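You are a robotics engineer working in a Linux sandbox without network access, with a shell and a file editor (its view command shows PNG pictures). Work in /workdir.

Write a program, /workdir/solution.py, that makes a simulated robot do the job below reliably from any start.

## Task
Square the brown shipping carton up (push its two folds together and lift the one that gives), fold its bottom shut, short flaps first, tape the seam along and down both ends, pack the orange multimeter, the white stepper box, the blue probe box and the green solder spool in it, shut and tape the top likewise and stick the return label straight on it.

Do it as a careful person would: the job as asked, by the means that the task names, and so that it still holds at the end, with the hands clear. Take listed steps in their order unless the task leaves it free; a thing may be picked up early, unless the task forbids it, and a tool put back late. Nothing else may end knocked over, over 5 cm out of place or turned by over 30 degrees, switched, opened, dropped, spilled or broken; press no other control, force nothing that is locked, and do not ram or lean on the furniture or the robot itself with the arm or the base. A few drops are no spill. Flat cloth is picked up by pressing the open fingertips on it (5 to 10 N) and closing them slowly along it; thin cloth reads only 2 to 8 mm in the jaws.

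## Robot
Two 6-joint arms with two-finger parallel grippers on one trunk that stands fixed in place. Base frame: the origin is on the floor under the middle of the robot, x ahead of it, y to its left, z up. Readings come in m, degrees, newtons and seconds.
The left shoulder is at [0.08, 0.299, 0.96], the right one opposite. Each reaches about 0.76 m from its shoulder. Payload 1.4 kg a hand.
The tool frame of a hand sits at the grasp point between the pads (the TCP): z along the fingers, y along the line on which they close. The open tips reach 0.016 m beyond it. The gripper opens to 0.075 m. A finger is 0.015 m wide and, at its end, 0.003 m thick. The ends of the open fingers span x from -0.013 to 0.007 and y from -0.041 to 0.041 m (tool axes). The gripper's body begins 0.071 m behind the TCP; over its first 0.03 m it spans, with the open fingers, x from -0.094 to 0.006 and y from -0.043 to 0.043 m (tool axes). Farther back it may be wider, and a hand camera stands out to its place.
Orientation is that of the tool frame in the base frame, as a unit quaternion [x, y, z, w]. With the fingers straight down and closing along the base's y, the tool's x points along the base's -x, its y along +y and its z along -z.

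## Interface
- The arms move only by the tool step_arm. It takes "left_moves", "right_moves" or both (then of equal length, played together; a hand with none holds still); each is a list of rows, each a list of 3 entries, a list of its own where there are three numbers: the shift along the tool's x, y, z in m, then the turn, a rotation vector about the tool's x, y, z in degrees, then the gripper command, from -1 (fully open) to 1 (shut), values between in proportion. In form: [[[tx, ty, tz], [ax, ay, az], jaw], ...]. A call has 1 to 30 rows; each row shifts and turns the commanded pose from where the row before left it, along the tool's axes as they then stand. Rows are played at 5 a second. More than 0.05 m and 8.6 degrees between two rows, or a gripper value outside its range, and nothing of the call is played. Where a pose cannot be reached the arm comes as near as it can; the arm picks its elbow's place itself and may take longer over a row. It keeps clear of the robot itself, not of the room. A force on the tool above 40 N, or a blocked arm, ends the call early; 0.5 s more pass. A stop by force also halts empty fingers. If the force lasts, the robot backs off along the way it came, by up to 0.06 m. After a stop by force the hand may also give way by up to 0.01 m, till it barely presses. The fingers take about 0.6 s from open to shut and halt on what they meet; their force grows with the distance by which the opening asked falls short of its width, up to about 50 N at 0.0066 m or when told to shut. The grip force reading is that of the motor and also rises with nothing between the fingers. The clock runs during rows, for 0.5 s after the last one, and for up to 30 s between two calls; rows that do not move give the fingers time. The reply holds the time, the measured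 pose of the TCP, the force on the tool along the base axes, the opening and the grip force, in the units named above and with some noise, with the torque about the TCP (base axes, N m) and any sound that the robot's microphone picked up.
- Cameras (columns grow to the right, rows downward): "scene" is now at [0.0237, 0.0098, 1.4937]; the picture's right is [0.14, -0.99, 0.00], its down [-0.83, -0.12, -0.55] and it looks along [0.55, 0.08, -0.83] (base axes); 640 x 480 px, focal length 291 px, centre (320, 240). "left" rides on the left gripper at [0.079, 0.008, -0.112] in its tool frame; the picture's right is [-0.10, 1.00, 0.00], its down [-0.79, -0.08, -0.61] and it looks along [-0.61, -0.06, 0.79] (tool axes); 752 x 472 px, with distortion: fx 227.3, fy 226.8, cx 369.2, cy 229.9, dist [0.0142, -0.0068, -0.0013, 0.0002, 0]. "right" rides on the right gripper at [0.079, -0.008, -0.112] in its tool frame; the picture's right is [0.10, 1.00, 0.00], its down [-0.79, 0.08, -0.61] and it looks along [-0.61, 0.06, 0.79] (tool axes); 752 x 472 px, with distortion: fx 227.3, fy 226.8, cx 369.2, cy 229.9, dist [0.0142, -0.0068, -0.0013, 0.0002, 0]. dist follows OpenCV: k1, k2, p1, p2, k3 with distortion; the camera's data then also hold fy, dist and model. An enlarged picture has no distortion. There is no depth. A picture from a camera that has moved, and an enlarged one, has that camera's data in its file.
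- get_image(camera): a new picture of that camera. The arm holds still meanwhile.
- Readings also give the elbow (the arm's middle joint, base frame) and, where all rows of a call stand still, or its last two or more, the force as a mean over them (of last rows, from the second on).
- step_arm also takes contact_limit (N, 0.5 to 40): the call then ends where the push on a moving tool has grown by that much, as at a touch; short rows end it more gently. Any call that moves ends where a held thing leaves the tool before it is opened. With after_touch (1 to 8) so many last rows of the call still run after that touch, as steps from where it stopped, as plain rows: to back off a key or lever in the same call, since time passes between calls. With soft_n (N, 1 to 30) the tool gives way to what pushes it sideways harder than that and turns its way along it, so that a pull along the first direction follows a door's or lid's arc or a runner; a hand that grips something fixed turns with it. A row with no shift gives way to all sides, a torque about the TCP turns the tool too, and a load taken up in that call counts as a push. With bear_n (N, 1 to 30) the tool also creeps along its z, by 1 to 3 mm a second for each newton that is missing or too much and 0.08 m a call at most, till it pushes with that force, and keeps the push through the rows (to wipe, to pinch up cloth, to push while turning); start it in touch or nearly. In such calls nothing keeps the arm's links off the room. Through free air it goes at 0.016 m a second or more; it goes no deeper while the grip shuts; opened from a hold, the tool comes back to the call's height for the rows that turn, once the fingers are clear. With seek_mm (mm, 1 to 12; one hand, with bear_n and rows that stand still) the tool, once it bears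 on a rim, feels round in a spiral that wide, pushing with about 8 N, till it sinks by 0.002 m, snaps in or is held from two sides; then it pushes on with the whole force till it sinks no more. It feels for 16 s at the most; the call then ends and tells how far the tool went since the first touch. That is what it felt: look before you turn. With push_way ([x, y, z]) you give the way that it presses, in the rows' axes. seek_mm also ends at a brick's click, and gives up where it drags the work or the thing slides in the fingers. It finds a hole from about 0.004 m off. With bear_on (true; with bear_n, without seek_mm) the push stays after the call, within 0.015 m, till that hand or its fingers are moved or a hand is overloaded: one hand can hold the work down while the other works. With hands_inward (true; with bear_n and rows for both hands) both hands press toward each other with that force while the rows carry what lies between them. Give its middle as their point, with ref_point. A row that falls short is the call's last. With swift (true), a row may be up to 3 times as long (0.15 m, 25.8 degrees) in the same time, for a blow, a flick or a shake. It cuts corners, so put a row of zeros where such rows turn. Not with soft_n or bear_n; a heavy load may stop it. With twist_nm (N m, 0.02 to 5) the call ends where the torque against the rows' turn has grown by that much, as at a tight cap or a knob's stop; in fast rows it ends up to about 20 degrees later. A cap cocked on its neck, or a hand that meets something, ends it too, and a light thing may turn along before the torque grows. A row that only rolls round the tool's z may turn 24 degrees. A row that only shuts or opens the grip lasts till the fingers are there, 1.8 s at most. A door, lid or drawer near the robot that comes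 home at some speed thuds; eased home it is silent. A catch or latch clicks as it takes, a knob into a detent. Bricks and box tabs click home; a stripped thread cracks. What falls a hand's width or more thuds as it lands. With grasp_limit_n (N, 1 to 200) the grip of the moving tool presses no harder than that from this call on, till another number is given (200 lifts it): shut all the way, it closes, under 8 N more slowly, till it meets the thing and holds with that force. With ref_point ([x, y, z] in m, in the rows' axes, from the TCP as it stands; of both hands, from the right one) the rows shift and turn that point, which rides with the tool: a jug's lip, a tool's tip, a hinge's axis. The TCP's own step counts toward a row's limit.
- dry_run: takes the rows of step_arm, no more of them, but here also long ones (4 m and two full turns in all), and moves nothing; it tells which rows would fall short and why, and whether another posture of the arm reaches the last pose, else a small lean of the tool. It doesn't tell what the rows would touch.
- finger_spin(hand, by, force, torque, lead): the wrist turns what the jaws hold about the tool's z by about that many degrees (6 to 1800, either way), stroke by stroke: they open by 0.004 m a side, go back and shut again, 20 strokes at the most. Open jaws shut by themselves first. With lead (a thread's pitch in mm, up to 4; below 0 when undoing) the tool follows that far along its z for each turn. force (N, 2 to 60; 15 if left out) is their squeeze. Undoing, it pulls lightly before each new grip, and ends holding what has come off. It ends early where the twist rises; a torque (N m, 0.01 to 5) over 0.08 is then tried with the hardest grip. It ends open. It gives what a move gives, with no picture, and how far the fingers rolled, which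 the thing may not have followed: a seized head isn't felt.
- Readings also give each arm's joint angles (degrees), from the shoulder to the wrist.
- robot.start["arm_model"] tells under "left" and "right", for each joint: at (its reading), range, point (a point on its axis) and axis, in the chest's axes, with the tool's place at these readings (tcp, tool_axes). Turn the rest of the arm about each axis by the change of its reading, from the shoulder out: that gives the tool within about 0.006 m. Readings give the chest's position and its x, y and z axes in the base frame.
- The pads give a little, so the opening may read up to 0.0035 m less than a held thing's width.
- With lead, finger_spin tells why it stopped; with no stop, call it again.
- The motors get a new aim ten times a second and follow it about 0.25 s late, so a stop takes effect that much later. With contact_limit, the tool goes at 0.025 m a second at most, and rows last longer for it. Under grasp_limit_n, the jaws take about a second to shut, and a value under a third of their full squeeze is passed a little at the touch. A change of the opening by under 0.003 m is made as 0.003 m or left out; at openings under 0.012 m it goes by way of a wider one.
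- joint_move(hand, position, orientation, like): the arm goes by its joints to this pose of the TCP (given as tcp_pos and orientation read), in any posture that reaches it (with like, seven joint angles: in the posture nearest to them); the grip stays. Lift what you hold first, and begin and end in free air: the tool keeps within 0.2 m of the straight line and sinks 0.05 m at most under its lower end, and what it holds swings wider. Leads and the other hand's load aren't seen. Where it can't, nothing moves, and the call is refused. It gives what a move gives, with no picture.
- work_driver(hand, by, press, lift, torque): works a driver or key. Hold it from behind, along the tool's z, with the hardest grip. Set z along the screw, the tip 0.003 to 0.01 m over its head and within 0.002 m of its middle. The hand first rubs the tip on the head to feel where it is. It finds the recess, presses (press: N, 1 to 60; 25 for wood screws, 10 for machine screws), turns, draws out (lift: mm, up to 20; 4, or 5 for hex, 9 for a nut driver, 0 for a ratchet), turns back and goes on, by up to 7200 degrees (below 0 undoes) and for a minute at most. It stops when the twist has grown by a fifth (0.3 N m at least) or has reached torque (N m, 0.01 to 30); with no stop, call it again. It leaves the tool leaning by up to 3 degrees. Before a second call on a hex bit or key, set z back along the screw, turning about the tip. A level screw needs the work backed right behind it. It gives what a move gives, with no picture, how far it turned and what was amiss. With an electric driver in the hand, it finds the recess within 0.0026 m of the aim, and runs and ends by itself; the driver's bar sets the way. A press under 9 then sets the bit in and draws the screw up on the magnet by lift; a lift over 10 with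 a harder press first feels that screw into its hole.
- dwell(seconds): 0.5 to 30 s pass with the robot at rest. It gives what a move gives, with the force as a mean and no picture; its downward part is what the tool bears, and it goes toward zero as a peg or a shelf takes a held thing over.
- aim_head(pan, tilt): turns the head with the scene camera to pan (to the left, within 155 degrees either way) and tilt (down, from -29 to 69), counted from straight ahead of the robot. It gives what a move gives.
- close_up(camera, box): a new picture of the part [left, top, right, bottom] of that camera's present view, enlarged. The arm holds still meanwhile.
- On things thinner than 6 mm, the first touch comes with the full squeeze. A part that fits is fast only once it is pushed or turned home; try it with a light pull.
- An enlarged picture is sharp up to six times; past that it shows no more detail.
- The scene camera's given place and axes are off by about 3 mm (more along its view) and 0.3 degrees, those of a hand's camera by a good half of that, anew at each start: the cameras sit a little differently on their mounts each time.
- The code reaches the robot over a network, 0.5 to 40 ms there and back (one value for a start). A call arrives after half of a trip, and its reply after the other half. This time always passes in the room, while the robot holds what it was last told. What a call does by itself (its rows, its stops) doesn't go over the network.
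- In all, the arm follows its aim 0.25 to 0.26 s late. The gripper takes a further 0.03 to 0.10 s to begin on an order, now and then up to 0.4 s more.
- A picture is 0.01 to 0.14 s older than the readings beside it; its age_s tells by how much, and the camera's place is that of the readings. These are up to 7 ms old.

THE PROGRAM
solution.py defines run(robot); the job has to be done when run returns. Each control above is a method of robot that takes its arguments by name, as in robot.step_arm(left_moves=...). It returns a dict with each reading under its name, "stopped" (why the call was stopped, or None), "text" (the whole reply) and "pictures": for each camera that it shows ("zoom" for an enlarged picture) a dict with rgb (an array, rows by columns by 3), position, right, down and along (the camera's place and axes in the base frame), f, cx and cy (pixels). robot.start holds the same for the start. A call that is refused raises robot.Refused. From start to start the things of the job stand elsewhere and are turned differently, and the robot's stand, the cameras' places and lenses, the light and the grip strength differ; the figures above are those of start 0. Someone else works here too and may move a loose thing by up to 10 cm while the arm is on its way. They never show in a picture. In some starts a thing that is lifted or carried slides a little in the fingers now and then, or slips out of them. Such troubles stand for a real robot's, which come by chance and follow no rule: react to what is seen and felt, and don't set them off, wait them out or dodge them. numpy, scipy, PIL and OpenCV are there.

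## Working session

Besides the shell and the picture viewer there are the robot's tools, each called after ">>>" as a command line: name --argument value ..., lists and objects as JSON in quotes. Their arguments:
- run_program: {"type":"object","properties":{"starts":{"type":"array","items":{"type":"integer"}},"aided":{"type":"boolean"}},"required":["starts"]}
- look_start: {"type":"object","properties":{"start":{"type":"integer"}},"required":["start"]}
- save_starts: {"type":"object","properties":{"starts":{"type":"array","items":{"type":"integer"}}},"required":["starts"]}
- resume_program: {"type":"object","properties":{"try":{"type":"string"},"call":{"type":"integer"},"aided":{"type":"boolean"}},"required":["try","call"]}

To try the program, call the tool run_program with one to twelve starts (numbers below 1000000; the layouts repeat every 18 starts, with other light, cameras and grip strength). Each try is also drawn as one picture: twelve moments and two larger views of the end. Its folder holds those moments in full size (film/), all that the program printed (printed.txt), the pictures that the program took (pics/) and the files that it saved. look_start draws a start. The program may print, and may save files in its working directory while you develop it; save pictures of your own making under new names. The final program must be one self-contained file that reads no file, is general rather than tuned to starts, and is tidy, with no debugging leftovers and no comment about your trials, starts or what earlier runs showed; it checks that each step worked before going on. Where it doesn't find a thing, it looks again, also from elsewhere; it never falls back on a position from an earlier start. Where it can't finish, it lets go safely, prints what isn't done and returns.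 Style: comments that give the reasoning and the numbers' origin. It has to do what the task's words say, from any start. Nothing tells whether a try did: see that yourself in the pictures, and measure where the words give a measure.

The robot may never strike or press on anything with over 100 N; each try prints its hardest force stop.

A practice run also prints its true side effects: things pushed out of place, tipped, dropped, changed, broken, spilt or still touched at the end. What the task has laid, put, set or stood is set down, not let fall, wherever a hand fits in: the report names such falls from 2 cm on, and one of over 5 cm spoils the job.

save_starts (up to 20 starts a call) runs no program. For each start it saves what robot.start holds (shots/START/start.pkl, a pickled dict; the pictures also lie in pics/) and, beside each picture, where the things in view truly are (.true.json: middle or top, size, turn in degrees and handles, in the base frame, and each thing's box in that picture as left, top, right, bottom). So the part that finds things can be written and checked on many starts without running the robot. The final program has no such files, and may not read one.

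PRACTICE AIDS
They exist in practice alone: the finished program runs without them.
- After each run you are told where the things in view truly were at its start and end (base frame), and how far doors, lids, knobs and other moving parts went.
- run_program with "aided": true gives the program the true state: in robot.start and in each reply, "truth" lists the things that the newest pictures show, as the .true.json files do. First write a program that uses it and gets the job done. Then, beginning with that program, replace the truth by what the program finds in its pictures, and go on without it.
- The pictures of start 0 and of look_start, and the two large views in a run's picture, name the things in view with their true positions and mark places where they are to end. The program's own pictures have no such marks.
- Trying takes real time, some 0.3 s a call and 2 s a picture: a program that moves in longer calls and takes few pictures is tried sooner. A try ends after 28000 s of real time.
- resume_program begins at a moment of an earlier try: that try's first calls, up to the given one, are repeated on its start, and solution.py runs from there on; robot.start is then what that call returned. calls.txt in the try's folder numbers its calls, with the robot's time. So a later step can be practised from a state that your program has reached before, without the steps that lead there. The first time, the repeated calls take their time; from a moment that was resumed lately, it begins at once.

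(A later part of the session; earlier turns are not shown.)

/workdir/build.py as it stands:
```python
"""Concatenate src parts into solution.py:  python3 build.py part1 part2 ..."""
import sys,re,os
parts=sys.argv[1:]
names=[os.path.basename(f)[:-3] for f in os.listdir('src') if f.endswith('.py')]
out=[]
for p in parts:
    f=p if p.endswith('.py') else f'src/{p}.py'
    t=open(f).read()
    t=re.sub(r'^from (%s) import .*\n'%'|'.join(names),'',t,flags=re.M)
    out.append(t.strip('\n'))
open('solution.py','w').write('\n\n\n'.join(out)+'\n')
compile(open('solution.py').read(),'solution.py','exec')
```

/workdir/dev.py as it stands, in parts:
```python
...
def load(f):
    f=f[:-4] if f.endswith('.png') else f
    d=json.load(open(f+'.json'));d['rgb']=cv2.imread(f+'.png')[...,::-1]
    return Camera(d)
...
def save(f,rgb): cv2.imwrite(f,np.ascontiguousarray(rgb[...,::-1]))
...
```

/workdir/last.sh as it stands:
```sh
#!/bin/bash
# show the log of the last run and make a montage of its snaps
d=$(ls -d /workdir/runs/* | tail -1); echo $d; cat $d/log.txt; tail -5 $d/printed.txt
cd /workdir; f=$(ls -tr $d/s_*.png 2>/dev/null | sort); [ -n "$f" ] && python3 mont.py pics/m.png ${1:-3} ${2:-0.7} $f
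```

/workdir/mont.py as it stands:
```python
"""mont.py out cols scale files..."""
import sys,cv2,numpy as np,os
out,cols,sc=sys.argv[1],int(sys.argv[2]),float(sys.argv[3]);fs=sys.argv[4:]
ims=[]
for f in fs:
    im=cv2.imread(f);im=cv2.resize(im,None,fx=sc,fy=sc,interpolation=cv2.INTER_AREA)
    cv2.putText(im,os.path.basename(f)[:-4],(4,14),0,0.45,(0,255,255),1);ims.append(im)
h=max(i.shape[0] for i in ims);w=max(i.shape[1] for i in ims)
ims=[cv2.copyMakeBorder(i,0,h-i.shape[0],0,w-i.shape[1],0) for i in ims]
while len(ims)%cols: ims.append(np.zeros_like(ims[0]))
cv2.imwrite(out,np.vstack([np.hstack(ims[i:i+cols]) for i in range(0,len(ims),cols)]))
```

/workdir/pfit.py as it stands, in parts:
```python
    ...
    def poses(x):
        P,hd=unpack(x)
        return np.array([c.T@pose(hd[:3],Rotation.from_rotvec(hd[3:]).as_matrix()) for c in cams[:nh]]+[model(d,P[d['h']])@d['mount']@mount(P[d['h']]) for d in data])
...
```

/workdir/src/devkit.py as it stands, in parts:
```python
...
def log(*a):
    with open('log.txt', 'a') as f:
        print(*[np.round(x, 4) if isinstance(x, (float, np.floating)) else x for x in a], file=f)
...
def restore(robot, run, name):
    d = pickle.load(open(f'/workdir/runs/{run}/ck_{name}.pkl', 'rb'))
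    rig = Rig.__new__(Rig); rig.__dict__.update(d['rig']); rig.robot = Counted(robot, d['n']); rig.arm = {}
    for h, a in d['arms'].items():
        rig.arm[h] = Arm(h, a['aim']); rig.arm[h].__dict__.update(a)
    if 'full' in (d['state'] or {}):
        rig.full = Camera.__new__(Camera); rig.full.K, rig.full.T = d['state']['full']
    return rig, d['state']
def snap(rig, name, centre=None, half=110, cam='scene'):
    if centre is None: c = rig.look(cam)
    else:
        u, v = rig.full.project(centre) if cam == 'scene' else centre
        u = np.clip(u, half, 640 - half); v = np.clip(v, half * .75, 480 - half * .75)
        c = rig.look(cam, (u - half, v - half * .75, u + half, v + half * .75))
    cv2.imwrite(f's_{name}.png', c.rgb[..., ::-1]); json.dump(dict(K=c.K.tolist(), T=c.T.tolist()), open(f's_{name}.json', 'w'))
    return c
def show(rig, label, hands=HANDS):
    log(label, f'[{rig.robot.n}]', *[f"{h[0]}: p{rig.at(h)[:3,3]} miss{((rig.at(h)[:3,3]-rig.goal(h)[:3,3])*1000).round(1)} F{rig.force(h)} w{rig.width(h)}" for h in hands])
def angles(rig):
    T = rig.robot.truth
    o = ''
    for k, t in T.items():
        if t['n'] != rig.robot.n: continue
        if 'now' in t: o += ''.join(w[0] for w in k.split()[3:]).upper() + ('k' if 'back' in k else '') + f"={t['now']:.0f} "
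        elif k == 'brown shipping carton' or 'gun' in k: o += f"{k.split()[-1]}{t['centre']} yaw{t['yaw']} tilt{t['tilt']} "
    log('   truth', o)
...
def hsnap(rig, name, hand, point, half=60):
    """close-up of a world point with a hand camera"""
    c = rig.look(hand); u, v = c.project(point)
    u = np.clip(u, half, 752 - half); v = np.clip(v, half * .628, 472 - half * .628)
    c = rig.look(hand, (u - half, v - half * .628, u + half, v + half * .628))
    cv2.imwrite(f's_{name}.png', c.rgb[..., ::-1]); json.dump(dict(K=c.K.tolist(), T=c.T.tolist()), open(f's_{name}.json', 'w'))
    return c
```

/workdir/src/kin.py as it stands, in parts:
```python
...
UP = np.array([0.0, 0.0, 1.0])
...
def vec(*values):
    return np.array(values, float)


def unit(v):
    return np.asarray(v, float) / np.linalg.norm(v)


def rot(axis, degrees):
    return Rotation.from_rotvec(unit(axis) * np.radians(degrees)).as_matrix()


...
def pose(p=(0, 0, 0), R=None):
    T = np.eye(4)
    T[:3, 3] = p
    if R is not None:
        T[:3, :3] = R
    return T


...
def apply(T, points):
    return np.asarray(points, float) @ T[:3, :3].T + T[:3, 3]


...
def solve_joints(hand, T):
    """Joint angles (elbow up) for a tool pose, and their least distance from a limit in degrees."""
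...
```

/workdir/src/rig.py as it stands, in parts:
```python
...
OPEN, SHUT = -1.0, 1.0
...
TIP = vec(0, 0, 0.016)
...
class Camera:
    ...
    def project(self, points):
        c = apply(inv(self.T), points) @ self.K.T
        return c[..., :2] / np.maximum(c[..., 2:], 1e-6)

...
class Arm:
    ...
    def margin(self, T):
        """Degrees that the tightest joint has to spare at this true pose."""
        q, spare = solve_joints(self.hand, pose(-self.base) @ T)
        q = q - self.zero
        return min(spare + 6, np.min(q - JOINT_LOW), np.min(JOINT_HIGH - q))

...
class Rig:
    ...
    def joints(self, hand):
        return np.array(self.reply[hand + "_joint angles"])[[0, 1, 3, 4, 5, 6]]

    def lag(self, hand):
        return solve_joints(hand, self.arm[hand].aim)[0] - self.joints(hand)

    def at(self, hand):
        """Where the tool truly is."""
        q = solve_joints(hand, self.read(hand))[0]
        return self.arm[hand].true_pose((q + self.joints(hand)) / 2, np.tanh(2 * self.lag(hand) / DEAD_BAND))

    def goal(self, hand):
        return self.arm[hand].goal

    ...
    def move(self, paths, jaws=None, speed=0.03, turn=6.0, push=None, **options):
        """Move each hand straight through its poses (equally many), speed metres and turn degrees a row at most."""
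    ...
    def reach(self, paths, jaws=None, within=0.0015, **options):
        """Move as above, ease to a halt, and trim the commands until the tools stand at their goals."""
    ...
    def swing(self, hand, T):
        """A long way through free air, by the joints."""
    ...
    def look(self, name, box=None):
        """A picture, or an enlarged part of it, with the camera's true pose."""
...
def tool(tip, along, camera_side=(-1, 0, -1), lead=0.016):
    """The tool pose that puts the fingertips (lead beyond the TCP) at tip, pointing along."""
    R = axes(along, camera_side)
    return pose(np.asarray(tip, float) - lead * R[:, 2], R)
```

```bash
cd /workdir && ./last.sh 3 0.6
```

```text
/workdir/runs/015_start0
down [77] l: p[0.4757 0.2563 0.7596] miss[0.8 2.  0. ] F[-7.52 -1.14  2.01] w0.0 r: p[ 0.4743 -0.1499  0.7599] miss[-0.7  0.5 -0.6] F[ 6.55  0.63 -2.49] w0.0
push [78] l: p[0.4758 0.2409 0.7556] miss[ 0.9 -1.5  0.1] F[-1.2  1.9  4.3] w0.0 r: p[ 0.4749 -0.1379  0.7603] miss[-0.  -0.5 -0.3] F[-7.9 -3.9  2.7] w0.0
F5 z0.746 [80] l: p[0.4748 0.2398 0.7533] miss[-0.1 -2.6 -2.3] F[-1.21  5.11  5.02] w0.0 r: p[ 0.4757 -0.1356  0.76  ] miss[ 0.8  1.8 -0.6] F[-6.72 -8.02  1.92] w0.0
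    lag [ 1.6  1.6  0.7 -0.9 -3.8  1.6] [ 1.8  1.2 -1.6 -1.7 -4.   1.7]
   truth carton[0.487, 0.125, 0.742] yaw-90.0 tilt0 LW=2 LBF=0 LTF=0 FBF=0 BWk=178 BBFk=0 gun[0.511, -0.261, 0.769] yaw10.0 tilt0 RW=2 RBF=-0 
F10 z0.746 [85] l: p[0.4748 0.2375 0.7534] miss[-0.2 -4.9 -2.1] F[ 0.53 10.21  5.09] w0.0 r: p[ 0.4761 -0.1338  0.7604] miss[ 1.2  3.5 -0.2] F[ -7.44 -12.44   2.46] w0.0
    lag [ 3.   1.6  0.6 -1.1 -8.7  2.6] [ 3.2  1.  -1.9 -3.5 -8.6  2.7]
   truth carton[0.487, 0.125, 0.742] yaw-90.0 tilt0 LW=2 LBF=0 LTF=0 FBF=0 BWk=178 BBFk=0 gun[0.511, -0.261, 0.769] yaw10.0 tilt0 RW=2 RBF=-0 
F15 z0.746 [90] l: p[0.4748 0.2354 0.7532] miss[-0.1 -6.9 -2.3] F[ 0.21 13.93  5.56] w0.0 r: p[ 0.4757 -0.1318  0.7607] miss[0.8 5.5 0.2] F[ -5.98 -16.67   1.67] w0.0
    lag [  4.3   1.4   0.5  -1.2 -13.5   3.6] [  4.5   0.8  -2.3  -5.5 -13.2   3.8]
   truth carton[0.487, 0.125, 0.742] yaw-90.0 tilt0 LW=2 LBF=0 LTF=0 FBF=0 BWk=178 BBFk=0 gun[0.511, -0.261, 0.769] yaw10.0 tilt0 RW=2 RBF=-0 
F15 z0.756 [95] l: p[0.4748 0.2355 0.7532] miss[-0.1 -6.9 -2.4] F[ 0.06 13.98  5.45] w0.0 r: p[ 0.4762 -0.1317  0.7689] miss[ 1.3  5.6 -1.6] F[  0.92 -14.18  -5.06] w0.0
    lag [  4.3   1.4   0.5  -1.2 -13.5   3.6] [  4.5  -2.5  -2.5  -3.5 -13.1   3.8]
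   truth carton[0.487, 0.125, 0.744] yaw-90.0 tilt1 LW=2 LBF=0 LTF=0 FBF=0 BWk=178 BBFk=0 gun[0.511, -0.261, 0.769] yaw10.0 tilt0 RW=2 RBF=-0 
F15 z0.766 [100] l: p[0.4743 0.2355 0.7529] miss[-0.6 -6.9 -2.7] F[ 0.19 13.87  5.33] w0.0 r: p[ 0.4768 -0.1313  0.7793] miss[ 1.9  6.1 -1.3] F[ -0.98 -14.51  -4.51] w0.0
    lag [  4.3   1.4   0.4  -1.2 -13.5   3.6] [  4.5  -2.4  -2.6  -3.2 -13.    3.6]
   truth carton[0.487, 0.125, 0.747] yaw-90.0 tilt3 LW=2 LBF=0 LTF=0 FBF=0 BWk=178 BBFk=0 gun[0.511, -0.261, 0.769] yaw10.0 tilt0 RW=2 RBF=-0 
F20 z0.766 [105] l: p[0.4743 0.2334 0.7532] miss[-0.6 -9.  -2.4] F[-1.26 18.54  5.12] w0.0 r: p[ 0.4766 -0.129   0.7811] miss[1.7 8.4 0.6] F[ -0.55 -19.22  -4.12] w0.0
    lag [  5.6   1.4   0.3  -1.4 -18.4   4.6] [  5.9  -2.5  -2.7  -5.6 -17.6   4.7]
   truth carton[0.488, 0.125, 0.748] yaw-90.0 tilt3 LW=2 LBF=0 LTF=0 FBF=0 BWk=178 BBFk=0 gun[0.511, -0.261, 0.769] yaw10.0 tilt0 RW=2 RBF=-0 
  STOPPED call 109 step_arm stopped in row 5 (right hand): the arm was blocked; the commanded pose is now the measured one
F25 z0.766 [110] l: p[0.4757 0.2354 0.7534] miss[-0.7 -3.7 -0.3] F[ 0.11  1.27 -0.13] w0.0 r: p[ 0.4767 -0.1311  0.7804] miss[-1.3  2.1 -0.1] F[-0.34 -1.23 -0.84] w0.0
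    lag [-0.4 -0.2 -0.2  0.  -0.1 -0. ] [-0.1 -0.2 -0.2 -0.1  0.4  0.1]
   truth carton[0.488, 0.121, 0.742] yaw-90.0 tilt0 LW=2 LBF=0 LTF=0 BWk=178 BBFk=0 gun[0.511, -0.261, 0.769] yaw10.0 tilt0 RW=2 RBF=-0 RTF=-0 
   truth carton[0.488, 0.121, 0.742] yaw-90.0 tilt0 LW=2 LBF=0 LTF=0 BWk=178 BBFk=0 gun[0.511, -0.261, 0.769] yaw10.0 tilt0 RW=2 RBF=-0 RTF=-0 
```

View /workdir/pics/m.png

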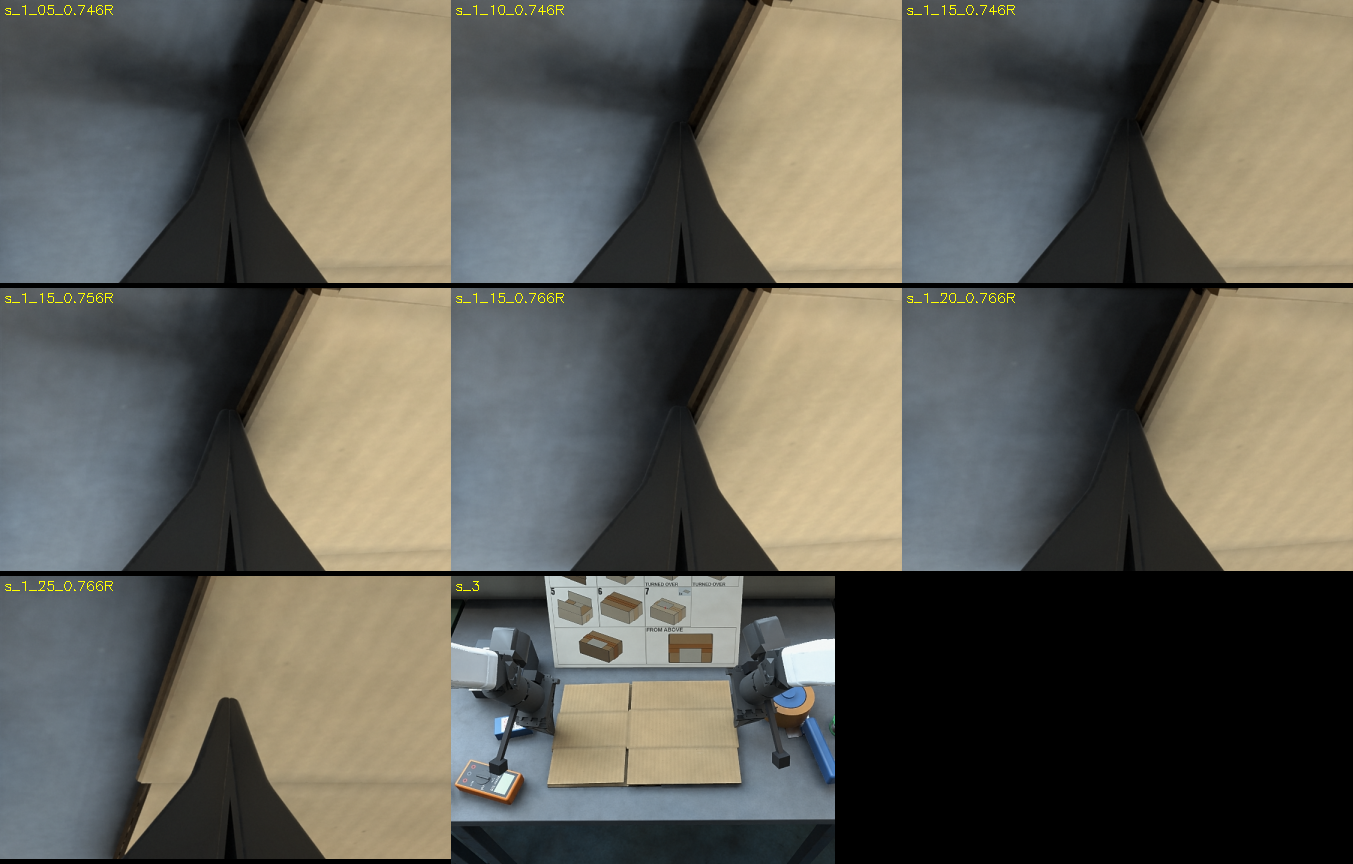

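```bash
cd /workdir && cat > exp/e8.py <<'EOF'
def run(robot):
    g,st=restore(robot,'008_start0','cal')
    C=vec(0.47,0.05,0.80)
    dl=vec(0.0,-1,-1);dr=vec(0.0,1,-1)
    L=lambda y,z,d=dl: tool((0.482,y,z),d,(-1,0,0))
    R=lambda y,z,d=dr: tool((0.482,y,z),d,(-1,0,0))
    log(g.arm['left'].margin(L(0.25,0.745)),g.arm['right'].margin(R(-0.14,0.745)))
    g.swing('left',L(0.252,0.85));g.swing('right',R(-0.152,0.85))
    g.reach({'left':L(0.252,0.765),'right':R(-0.152,0.765)},{'left':SHUT,'right':SHUT})
    Z=vec(0,0,0)
    for k,(z0,dr,Fm) in enumerate(((0.742,vec(0,1,-1),28),(0.745,vec(0,1,-1),28),(0.747,vec(0,1,-1),28),(0.745,vec(0.3,0,-1),19))):
        g.look('scene');angles(g);dy=g.robot.truth['brown shipping carton']['centre'][1]-0.125
        yl,yr=0.238+dy,-0.133+dy
        g.reach({'left':L(yl+0.012,0.743),'right':R(yr-0.012,z0,dr)});show(g,'down')
        g.move({'left':L(yl,0.739),'right':R(yr,z0,dr)},speed=0.005);show(g,'push')
        for F,z in ((10,0),(15,0),(15,0.015),(Fm,0.015)):
            ok=g.move({'left':[L(yl,0.739)]*5,'right':[R(yr,z0+z,dr)]*5},push={'left':vec(0,-F,-0.4*F),'right':vec(0,F,0)})
            g.move({'left':[g.goal('left')]*3,'right':[g.goal('right')]*3});show(g,f'F{F} z{z}')
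            if not ok or g.at('right')[1,3]-g.at('left')[1,3]>-0.345: break
        log('    lag',g.lag('left').round(1),g.lag('right').round(1))
        hsnap(g,f'{k}R','right',apply(g.at('right'),TIP),50);hsnap(g,f'{k}L','left',apply(g.at('left'),TIP),50)
        g.look('scene');angles(g)
        if g.robot.truth['brown shipping carton left wall']['now']>5: break
        g.move({'left':[L(yl,0.739)]*5,'right':[R(yr,z0,dr)]*5},push={'left':Z,'right':Z})
        g.move({'left':L(yl+0.015,0.76),'right':R(yr-0.015,0.76,dr)})
    snap(g,f'9',C,130);angles(g)
EOF
python3 build.py kin rig calib devkit exp/e8.py
```

```text
(no output)
```

>>> resume_program --try "008_start0" --call 69 --aided true

```text
start 0: the program ran to its end; ended at 125 s after 79 calls; force stops 1, the hardest at 40 N; side effects: pc label feed is still touched; pc label is still touched; picture: runs/016_start0/film.png
truly, at the start (base frame, m): brown shipping carton middle [0.487, 0.125, 0.742], turned -90.0 degrees; orange multimeter middle [0.372, 0.333, 0.755], turned 164.0 degrees; brown shipping carton inside top [0.447, 0.125, 0.818], turned -90.0 degrees; white stepper box middle [0.362, 0.445, 0.759], turned -40.0 degrees; blue probe box middle [0.495, 0.316, 0.752], turned -167.0 degrees; green solder spool middle [0.492, -0.36, 0.754], turned -75.0 degrees; return label middle [0.597, 0.36, 0.815], turned -90.0 degrees; brown shipping carton back bottom flap middle [0.403, -0.025, 0.751], turned to 0.0 degrees (shut 90.0, open 0.0); brown shipping carton left bottom flap middle [0.407, 0.16, 0.748], turned to 0.0 degrees (shut 90.0, open 0.0); brown shipping carton front bottom flap middle [0.403, 0.125, 0.742], turned to 0.0 degrees (shut 90.0, open 0.0); brown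 shipping carton back wall middle [0.487, -0.025, 0.751], turned to 178.0 degrees (shut 90.0, open 0.0); brown shipping carton left wall middle [0.487, 0.16, 0.748], turned to 2.0 degrees (shut 90.0, open 0.0); brown shipping carton left top flap middle [0.567, 0.16, 0.748], turned to 0.0 degrees (shut 90.0, open 0.0); brown shipping carton back top flap middle [0.571, -0.025, 0.751], turned to 0.0 degrees (shut 90.0, open 0.0); white sleeve middle [0.399, 0.586, 0.762], turned 90.0 degrees; label feeder middle [0.623, 0.36, 0.777], turned -90.0 degrees
truly, at the end (base frame, m): brown shipping carton middle [0.49, 0.146, 0.742], turned -91.0 degrees; orange multimeter middle [0.372, 0.333, 0.755], turned 164.0 degrees; brown shipping carton inside top [0.45, 0.147, 0.818], turned -91.0 degrees; white stepper box middle [0.362, 0.445, 0.759], turned -40.0 degrees; blue probe box middle [0.495, 0.316, 0.752], turned -167.0 degrees; green solder spool middle [0.491, -0.364, 0.754], turned -74.0 degrees; return label middle [0.597, 0.36, 0.815], turned -90.0 degrees; brown shipping carton left wall middle [0.49, 0.181, 0.748], turned to 2.0 degrees (shut 90.0, open 0.0); brown shipping carton left top flap middle [0.57, 0.179, 0.748], turned to 0.0 degrees (shut 90.0, open 0.0); brown shipping carton left bottom flap middle [0.411, 0.183, 0.748], turned to 0.0 degrees (shut 90.0, open 0.0); brown shipping carton right wall middle [0.485, -0.039, 0.744], turned to 2.0 degrees (shut 90.0, open 0.0); brown shipping carton front top flap middle [0.573, 0.144, 0.742], turned to 0.0 degrees (shut 90.0, open 0.0); brown shipping carton right top flap middle [0.565, -0.041, 0.744], turned to -0.0 degrees (shut 90.0, open 0.0); brown shipping carton right bottom flap middle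 [0.405, -0.037, 0.744], turned to -0.0 degrees (shut 90.0, open 0.0); brown shipping carton front bottom flap middle [0.406, 0.148, 0.742], turned to 0.0 degrees (shut 90.0, open 0.0); brown shipping carton back wall middle [0.486, -0.004, 0.751], turned to 178.0 degrees (shut 90.0, open 0.0)
truly, parts that move: brown shipping carton back bottom flap turns from 90 (shut) to 0 (open) degrees: 0 at the start, 0 to 0 on the way, 0 at the end; brown shipping carton left bottom flap turns from 90 (shut) to 0 (open) degrees: 0 at the start, 0 to 0 on the way, 0 at the end; brown shipping carton front bottom flap turns from 90 (shut) to 0 (open) degrees: 0 at the start, 0 to 0 on the way, 0 at the end; brown shipping carton back wall turns from 90 (shut) to 0 (open) degrees: 178 at the start, 178 to 178 on the way, 178 at the end; brown shipping carton left wall turns from 90 (shut) to 0 (open) degrees: 2 at the start, 2 to 2 on the way, 2 at the end; brown shipping carton left top flap turns from 90 (shut) to 0 (open) degrees: 0 at the start, 0 to 0 on the way, 0 at the end; brown shipping carton back top flap turns from 90 (shut) to 0 (open) degrees: 0 at the start, 0 to 0 on the way, 0 at the end; brown shipping carton front top flap turns from 90 (shut) to 0 (open) degrees: 0 at the start, 0 to 0 on the way, 0 at the end
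```

```bash
cd /workdir && ./last.sh 3 0.6
```

```text
/workdir/runs/016_start0
38.7176 41.8106
   truth carton[0.487, 0.125, 0.742] yaw-90.0 tilt0 LW=2 LBF=0 LTF=0 FBF=0 FTF=0 BWk=178 BBFk=0 BTFk=0 gun[0.512, -0.262, 0.769] yaw9.0 tilt0 
down [80] l: p[0.4867 0.2564 0.7847] miss[ 4.7 -4.9 30.3] F[-2.34  0.43 26.23] w0.0 r: p[ 0.4979 -0.1533  0.7685] miss[15.9  3.  15.2] F[ 6.17  0.89 16.88] w0.0
push [81] l: p[0.4884 0.2532 0.7863] miss[ 6.4  3.8 36. ] F[ 0.   6.7 20.3] w0.0 r: p[ 0.5002 -0.1486  0.7684] miss[18.2 -4.3 15.1] F[ 7.2 -4.2 13.8] w0.0
F10 z0 [83] l: p[0.4895 0.2479 0.7865] miss[ 7.5 -1.4 36.1] F[-1.47 14.1  23.43] w0.0 r: p[ 0.4849 -0.1178  0.7689] miss[ 2.9 26.5 15.6] F[ 2.26 -3.36  9.17] w0.0
F15 z0 [85] l: p[0.4886 0.245  0.7858] miss[ 6.6 -4.3 35.5] F[-1.87 16.7  24.28] w0.0 r: p[ 0.4758 -0.1     0.7738] miss[-6.2 44.3 20.5] F[ 0.81 -2.73  7.23] w0.0
F15 z0.015 [87] l: p[0.4886 0.2444 0.7858] miss[ 6.6 -4.9 35.5] F[-2.02 16.46 24.22] w0.0 r: p[ 0.4711 -0.0986  0.7756] miss[-10.9  45.7   7.3] F[ 6.99 -0.99 -0.14] w0.0
    lag [ 5.5  7.6  3.  -4.1 -2.  -0.1] [ 0.9  0.1  1.2  3.7 -0.4  0.9]
   truth carton[0.487, 0.125, 0.742] yaw-90.0 tilt0 LW=2 LTF=0 BWk=178 BBFk=0 BTFk=0 gun[0.52, -0.223, 0.772] yaw13.0 tilt9 RW=2 RBF=-0 RTF=-0 
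   truth carton[0.487, 0.125, 0.742] yaw-90.0 tilt0 LW=2 LBF=0 LTF=0 BWk=178 BTFk=0 gun[0.529, -0.274, 0.769] yaw10.0 tilt0 RW=2 RBF=-0 RTF=-0 
down [99] l: p[0.4894 0.257  0.7846] miss[ 7.4 -4.3 30.3] F[ 0.19 -0.19 24.77] w0.0 r: p[ 0.4877 -0.1547  0.7658] miss[5.7 1.6 9.5] F[-3.66  5.35 14.11] w0.0
push [100] l: p[0.4914 0.2538 0.7863] miss[ 9.4  4.5 36. ] F[ 0.2  6.1 19.2] w0.0 r: p[ 0.4892 -0.1525  0.7667] miss[ 7.2 -8.2 10.4] F[ 2.4 -1.8 10.8] w0.0
F10 z0 [102] l: p[0.4917 0.2487 0.7861] miss[ 9.7 -0.6 35.8] F[-0.35 13.45 22.51] w0.0 r: p[ 0.4877 -0.1309  0.7688] miss[ 5.7 13.4 12.5] F[ 4.42 -4.1   6.9 ] w0.0
F15 z0 [104] l: p[0.4919 0.2456 0.7857] miss[ 9.9 -3.7 35.4] F[-6.46 13.65 23.88] w0.0 r: p[ 0.4723 -0.1078  0.767 ] miss[-9.7 36.5 10.6] F[-1.53 -1.13  3.07] w0.0
F15 z0.015 [106] l: p[0.4922 0.2455 0.7859] miss[10.2 -3.9 35.6] F[-6.64 13.83 24.22] w0.0 r: p[ 0.4663 -0.1079  0.7691] miss[-15.7  36.4  -2.3] F[ 8.29 -0.45 -3.27] w0.0
  STOPPED call 107 step_arm stopped in row 3 (left hand): the force on the tool passed its limit at 40 N (the readings are from after the stop); the commanded pose is now the measured one
F28 z0.015 [108] l: p[0.4935 0.2369 0.7928] miss[ 0.1  1.9 -0.3] F[-1.88  0.01  1.67] w0.0 r: p[ 0.4588 -0.0971  0.7741] miss[ 0.1 -0.9 -1.6] F[ 0.08  0.76 -0.66] w0.0
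    lag [ 0.1 -0.1 -0.3  0.  -0.3  0. ] [-0.  -0.3 -0.1 -0.1 -0.5  0. ]
   truth carton[0.487, 0.125, 0.742] yaw-90.0 tilt0 LW=2 LBF=0 LTF=0 FTF=0 BWk=178 BBFk=0 BTFk=0 RW=2 RBF=-0 
   truth carton[0.486, 0.124, 0.742] yaw-89.0 tilt0 LW=2 LBF=0 LTF=0 FBF=0 FTF=0 BWk=178 gun[0.536, -0.301, 0.769] yaw2.0 tilt0 RW=2 RBF=-0 
down [120] l: p[0.4927 0.2505 0.7826] miss[10.7 -9.9 28.3] F[-1.68 -3.7  25.52] w0.0013 r: p[ 0.4864 -0.1574  0.7618] miss[ 4.4 -0.1  3.5] F[ 1.6  -2.18  8.44] w0.0
push [121] l: p[0.495  0.2468 0.7846] miss[13.  -1.5 34.3] F[-1.8  2.6 19.4] w0.0011 r: p[ 0.4884 -0.1542  0.7635] miss[ 6.4 -8.9  5.2] F[ 3.3 -5.   6.9] w0.0
F10 z0 [123] l: p[0.4956 0.2405 0.7855] miss[13.6 -7.8 35.2] F[-5.49  7.19 23.49] w0.0011 r: p[ 0.4727 -0.1121  0.7736] miss[-9.3 33.2 15.3] F[-0.37 -1.2   3.  ] w0.0
F15 z0 [125] l: p[0.4962 0.2373 0.7863] miss[ 14.2 -11.   36. ] F[-4.23 11.62 24.8 ] w0.0011 r: p[ 0.4658 -0.0958  0.7793] miss[-16.2  49.5  21. ] F[-2.42 -1.27  2.19] w0.0
    lag [ 3.8  6.8  3.4 -2.6  0.4  1.3] [ 0.9  1.2  0.  -0.8 -2.3  1. ]
   truth carton[0.488, 0.13, 0.742] yaw-91.0 tilt0 LW=2 LBF=0 LTF=0 BWk=178 BBFk=0 BTFk=0 RW=2 RBF=-0 RTF=-0 
   truth carton[0.488, 0.13, 0.742] yaw-91.0 tilt0 LW=2 LBF=0 LTF=0 FBF=0 FTF=0 BWk=178 RW=2 RBF=-0 RTF=-0 
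down [137] l: p[0.4947 0.2541 0.7841] miss[ 12.7 -12.2  29.8] F[-0.07 -6.96 24.22] w0.0011 r: p[ 0.4786 -0.1404  0.7605] miss[ 1.2 -0.4  0.2] F[ 0.31 -0.53 -4.01] w0.0
push [138] l: p[0.4963 0.2483 0.7869] miss[14.3 -6.  36.5] F[ 0.2 -0.4 18.1] w0.0008 r: p[ 0.4824 -0.1313  0.7647] miss[ 5.  -3.3  4.4] F[-8.6 -5.4  1.8] w0.0
F10 z0 [140] l: p[0.497  0.2446 0.7872] miss[15.  -9.7 36.8] F[-4.41  4.22 21.71] w0.0008 r: p[ 0.478  -0.0793  0.771 ] miss[ 0.6 48.7 10.7] F[-7.33 -4.6   1.15] w0.0
    lag [ 1.1  5.8  2.9 -3.3  3.6  2.5] [ 0.7  0.6 -0.9 -1.4 -2.   1.1]
   truth carton[0.49, 0.146, 0.742] yaw-91.0 tilt0 LW=2 LBF=0 LTF=0 FBF=0 FTF=0 BWk=178 BBFk=0 BTFk=0 
   truth carton[0.49, 0.146, 0.742] yaw-91.0 tilt0 LW=2 LBF=0 LTF=0 FBF=0 FTF=0 BWk=178 BTFk=0 gun[0.536, -0.307, 0.769] yaw-1.0 tilt0 
```

View /workdir/pics/m.png

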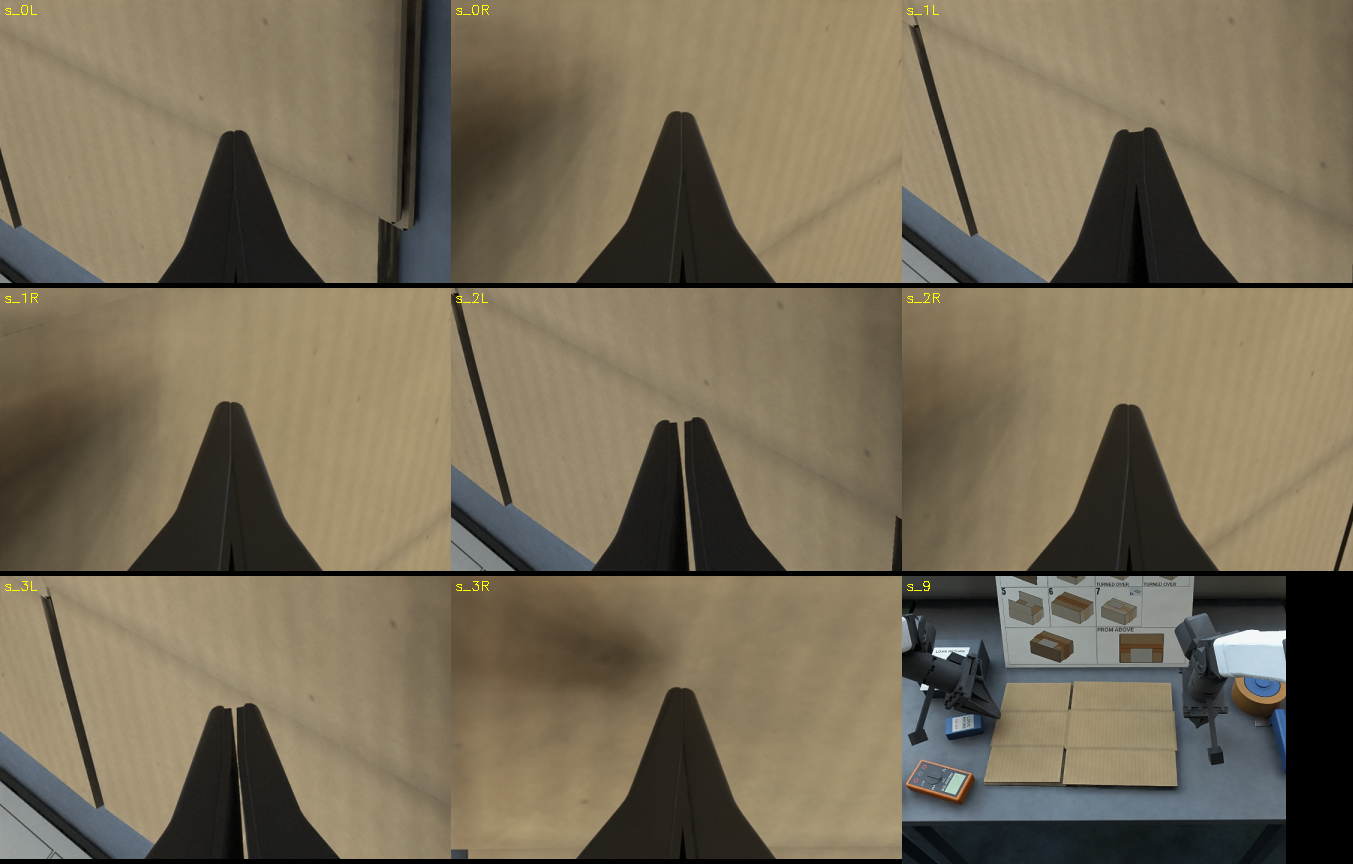

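```bash
cd /workdir && cat > exp/e9.py <<'EOF'
def run(robot):
    g,st=restore(robot,'008_start0','cal')
    H=g.full.T[:3,3]
    out={}
    for name,ax,sg,jaw in (('y+',1,1,OPEN),('y-',1,-1,SHUT),('x+',0,-1,OPEN),('x+s',0,-1,SHUT),('x-',0,1,SHUT),('z',2,-1,OPEN)):
        best=None
        for P in [(x,y,z) for x in (0.3,0.4,0.5) for y in (-0.05,0.05,0.15,0.3) for z in (0.95,1.05,1.15)]:
            P=vec(*P);v=unit(P-H)
            for a in range(0,360,10):
                u=rot(v,a)@unit(np.cross(v,UP))
                R=np.zeros((3,3));R[:,ax]=sg*v;R[:,(ax+1)%3]=u;R[:,(ax+2)%3]=np.cross(sg*v,u)
                T=pose(P+0.1*R[:,2]+0.03*R[:,0],R)
                if T[2,3]<0.92 or T[0,3]>0.55: continue
                m=g.arm['left'].margin(T);q=solve_joints('left',T)[0]
                if q[2]>140: continue
                if best is None or m>best[0]: best=(m,T,P)
        log(name,best[0],best[2])
        if best[0]<0: continue
        try: g.swing('left',best[1])
        except Exception as e: log(e);continue
        g.reach({'left':best[1]},{'left':jaw})
        snap(g,name,best[2],110);out[name]=(g.at('left'),g.joints('left'))
    pickle.dump((out,g.arm['left'].zero,g.arm['left'].base),open('poses.pkl','wb'))
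EOF
python3 build.py kin rig calib devkit exp/e9.py
```

```text
(no output)
```

>>> resume_program --try "008_start0" --call 69

```text
start 0: the program ran to its end; ended at 74 s after 21 calls; force stops 0; side effects: none; picture: runs/017_start0/film.png
truly, at the start (base frame, m): brown shipping carton middle [0.487, 0.125, 0.742], turned -90.0 degrees; orange multimeter middle [0.372, 0.333, 0.755], turned 164.0 degrees; brown shipping carton inside top [0.447, 0.125, 0.818], turned -90.0 degrees; white stepper box middle [0.362, 0.445, 0.759], turned -40.0 degrees; blue probe box middle [0.495, 0.316, 0.752], turned -167.0 degrees; green solder spool middle [0.492, -0.36, 0.754], turned -75.0 degrees; return label middle [0.597, 0.36, 0.815], turned -90.0 degrees; brown shipping carton back bottom flap middle [0.403, -0.025, 0.751], turned to 0.0 degrees (shut 90.0, open 0.0); brown shipping carton left bottom flap middle [0.407, 0.16, 0.748], turned to 0.0 degrees (shut 90.0, open 0.0); brown shipping carton front bottom flap middle [0.403, 0.125, 0.742], turned to 0.0 degrees (shut 90.0, open 0.0); brown shipping carton back wall middle [0.487, -0.025, 0.751], turned to 178.0 degrees (shut 90.0, open 0.0); brown shipping carton left wall middle [0.487, 0.16, 0.748], turned to 2.0 degrees (shut 90.0, open 0.0); brown shipping carton left top flap middle [0.567, 0.16, 0.748], turned to 0.0 degrees (shut 90.0, open 0.0); brown shipping carton back top flap middle [0.571, -0.025, 0.751], turned to 0.0 degrees (shut 90.0, open 0.0); white sleeve middle [0.399, 0.586, 0.762], turned 90.0 degrees; label feeder middle [0.623, 0.36, 0.777], turned -90.0 degrees
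truly, at the end (base frame, m): brown shipping carton middle [0.487, 0.125, 0.742], turned -90.0 degrees; orange multimeter middle [0.372, 0.333, 0.755], turned 164.0 degrees; brown shipping carton inside top [0.447, 0.125, 0.818], turned -90.0 degrees; white stepper box middle [0.362, 0.445, 0.759], turned -40.0 degrees; blue probe box middle [0.495, 0.316, 0.752], turned -167.0 degrees; green solder spool middle [0.492, -0.36, 0.754], turned -75.0 degrees; return label middle [0.597, 0.36, 0.815], turned -90.0 degrees; digit tube middle [0.457, -0.565, 0.778], turned -104.0 degrees; digit tube middle [0.457, -0.519, 0.778], turned -82.0 degrees; digit tube middle [0.457, -0.611, 0.778], turned -65.0 degrees; brown shipping carton back bottom flap middle [0.403, -0.025, 0.751], turned to 0.0 degrees (shut 90.0, open 0.0); digit tube middle [0.509, -0.565, 0.778], turned -78.0 degrees; digit tube middle [0.509, -0.519, 0.778], turned -95.0 degrees; digit tube middle [0.509, -0.611, 0.778], turned -118.0 degrees; brown shipping carton right bottom flap middle [0.407, -0.06, 0.744], turned to -0.0 degrees (shut 90.0, open 0.0); tube rack middle [0.483, -0.565, 0.748], turned -90.0 degrees
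truly, parts that move: brown shipping carton back bottom flap turns from 90 (shut) to 0 (open) degrees: 0 at the start, 0 to 0 on the way, 0 at the end; brown shipping carton left bottom flap turns from 90 (shut) to 0 (open) degrees: 0 at the start, 0 to 0 on the way, 0 at the end; brown shipping carton front bottom flap turns from 90 (shut) to 0 (open) degrees: 0 at the start, 0 to 0 on the way, 0 at the end; brown shipping carton back wall turns from 90 (shut) to 0 (open) degrees: 178 at the start, 178 to 178 on the way, 178 at the end; brown shipping carton left wall turns from 90 (shut) to 0 (open) degrees: 2 at the start, 2 to 2 on the way, 2 at the end; brown shipping carton left top flap turns from 90 (shut) to 0 (open) degrees: 0 at the start, 0 to 0 on the way, 0 at the end; brown shipping carton back top flap turns from 90 (shut) to 0 (open) degrees: 0 at the start, 0 to 0 on the way, 0 at the end; brown shipping carton front top flap turns from 90 (shut) to 0 (open) degrees: 0 at the start, 0 to 0 on the way, 0 at the end
```

```bash
cd /workdir && cat runs/017_start0/log.txt; cat > handview.py <<'EOF'
from dev import *
out,zero,base=pickle.load(open('runs/017_start0/poses.pkl','rb'))
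ims=[]
def view(name,res=0.0005):
    c=snap(f'runs/017_start0/s_{name}');T=out[name][0]
    a=np.arange(-0.14,0.12,res);b=np.arange(-0.30,0.03,res)
    A,B=np.meshgrid(a,b)
    P=np.stack([A,0*A,B],-1) if name[0]=='y' else np.stack([0*A-0.044,A,B],-1)
    uv=c.project(apply(T,P)).astype(np.float32)
    im=cv2.remap(c.rgb,uv[...,0],uv[...,1],cv2.INTER_CUBIC)
    im=(255*(im/255.)**0.6).astype(np.uint8)
    ov=im.copy()
    for t in np.arange(-0.14,0.12,0.02):
        k=int(round((t+0.14)/res));cv2.line(ov,(k,0),(k,999),(255,255,0),1);cv2.putText(im,f'{t*100:.0f}',(k,10),0,0.35,(255,0,0),1)
    for t in np.arange(-0.30,0.03,0.02):
        k=int(round((t+0.3)/res));cv2.line(ov,(0,k),(999,k),(255,255,0),1);cv2.putText(im,f'{t*100:.0f}',(0,k),0,0.35,(255,0,0),1)
    im=cv2.addWeighted(im,0.75,ov,0.25,0);cv2.putText(im,name,(30,40),0,0.8,(255,0,0),2)
    return im
ims=[view(n) for n in out if n!='z']
while len(ims)%3: ims.append(0*ims[0])
save('pics/m.png',np.vstack([np.hstack(ims[i:i+3]) for i in range(0,len(ims),3)]))
EOF
python3 handview.py
```

```text
y+ 48.0463 [0.3  0.05 1.15]
y- 4.339 [ 0.3  -0.05  1.05]
it found no way there; nothing moved
x+ 27.8529 [0.4  0.3  0.95]
x+s 27.8529 [0.4  0.3  0.95]
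x- 46.3717 [0.3  0.05 1.15]
z -50.5575 [0.3  0.3  0.95]
```

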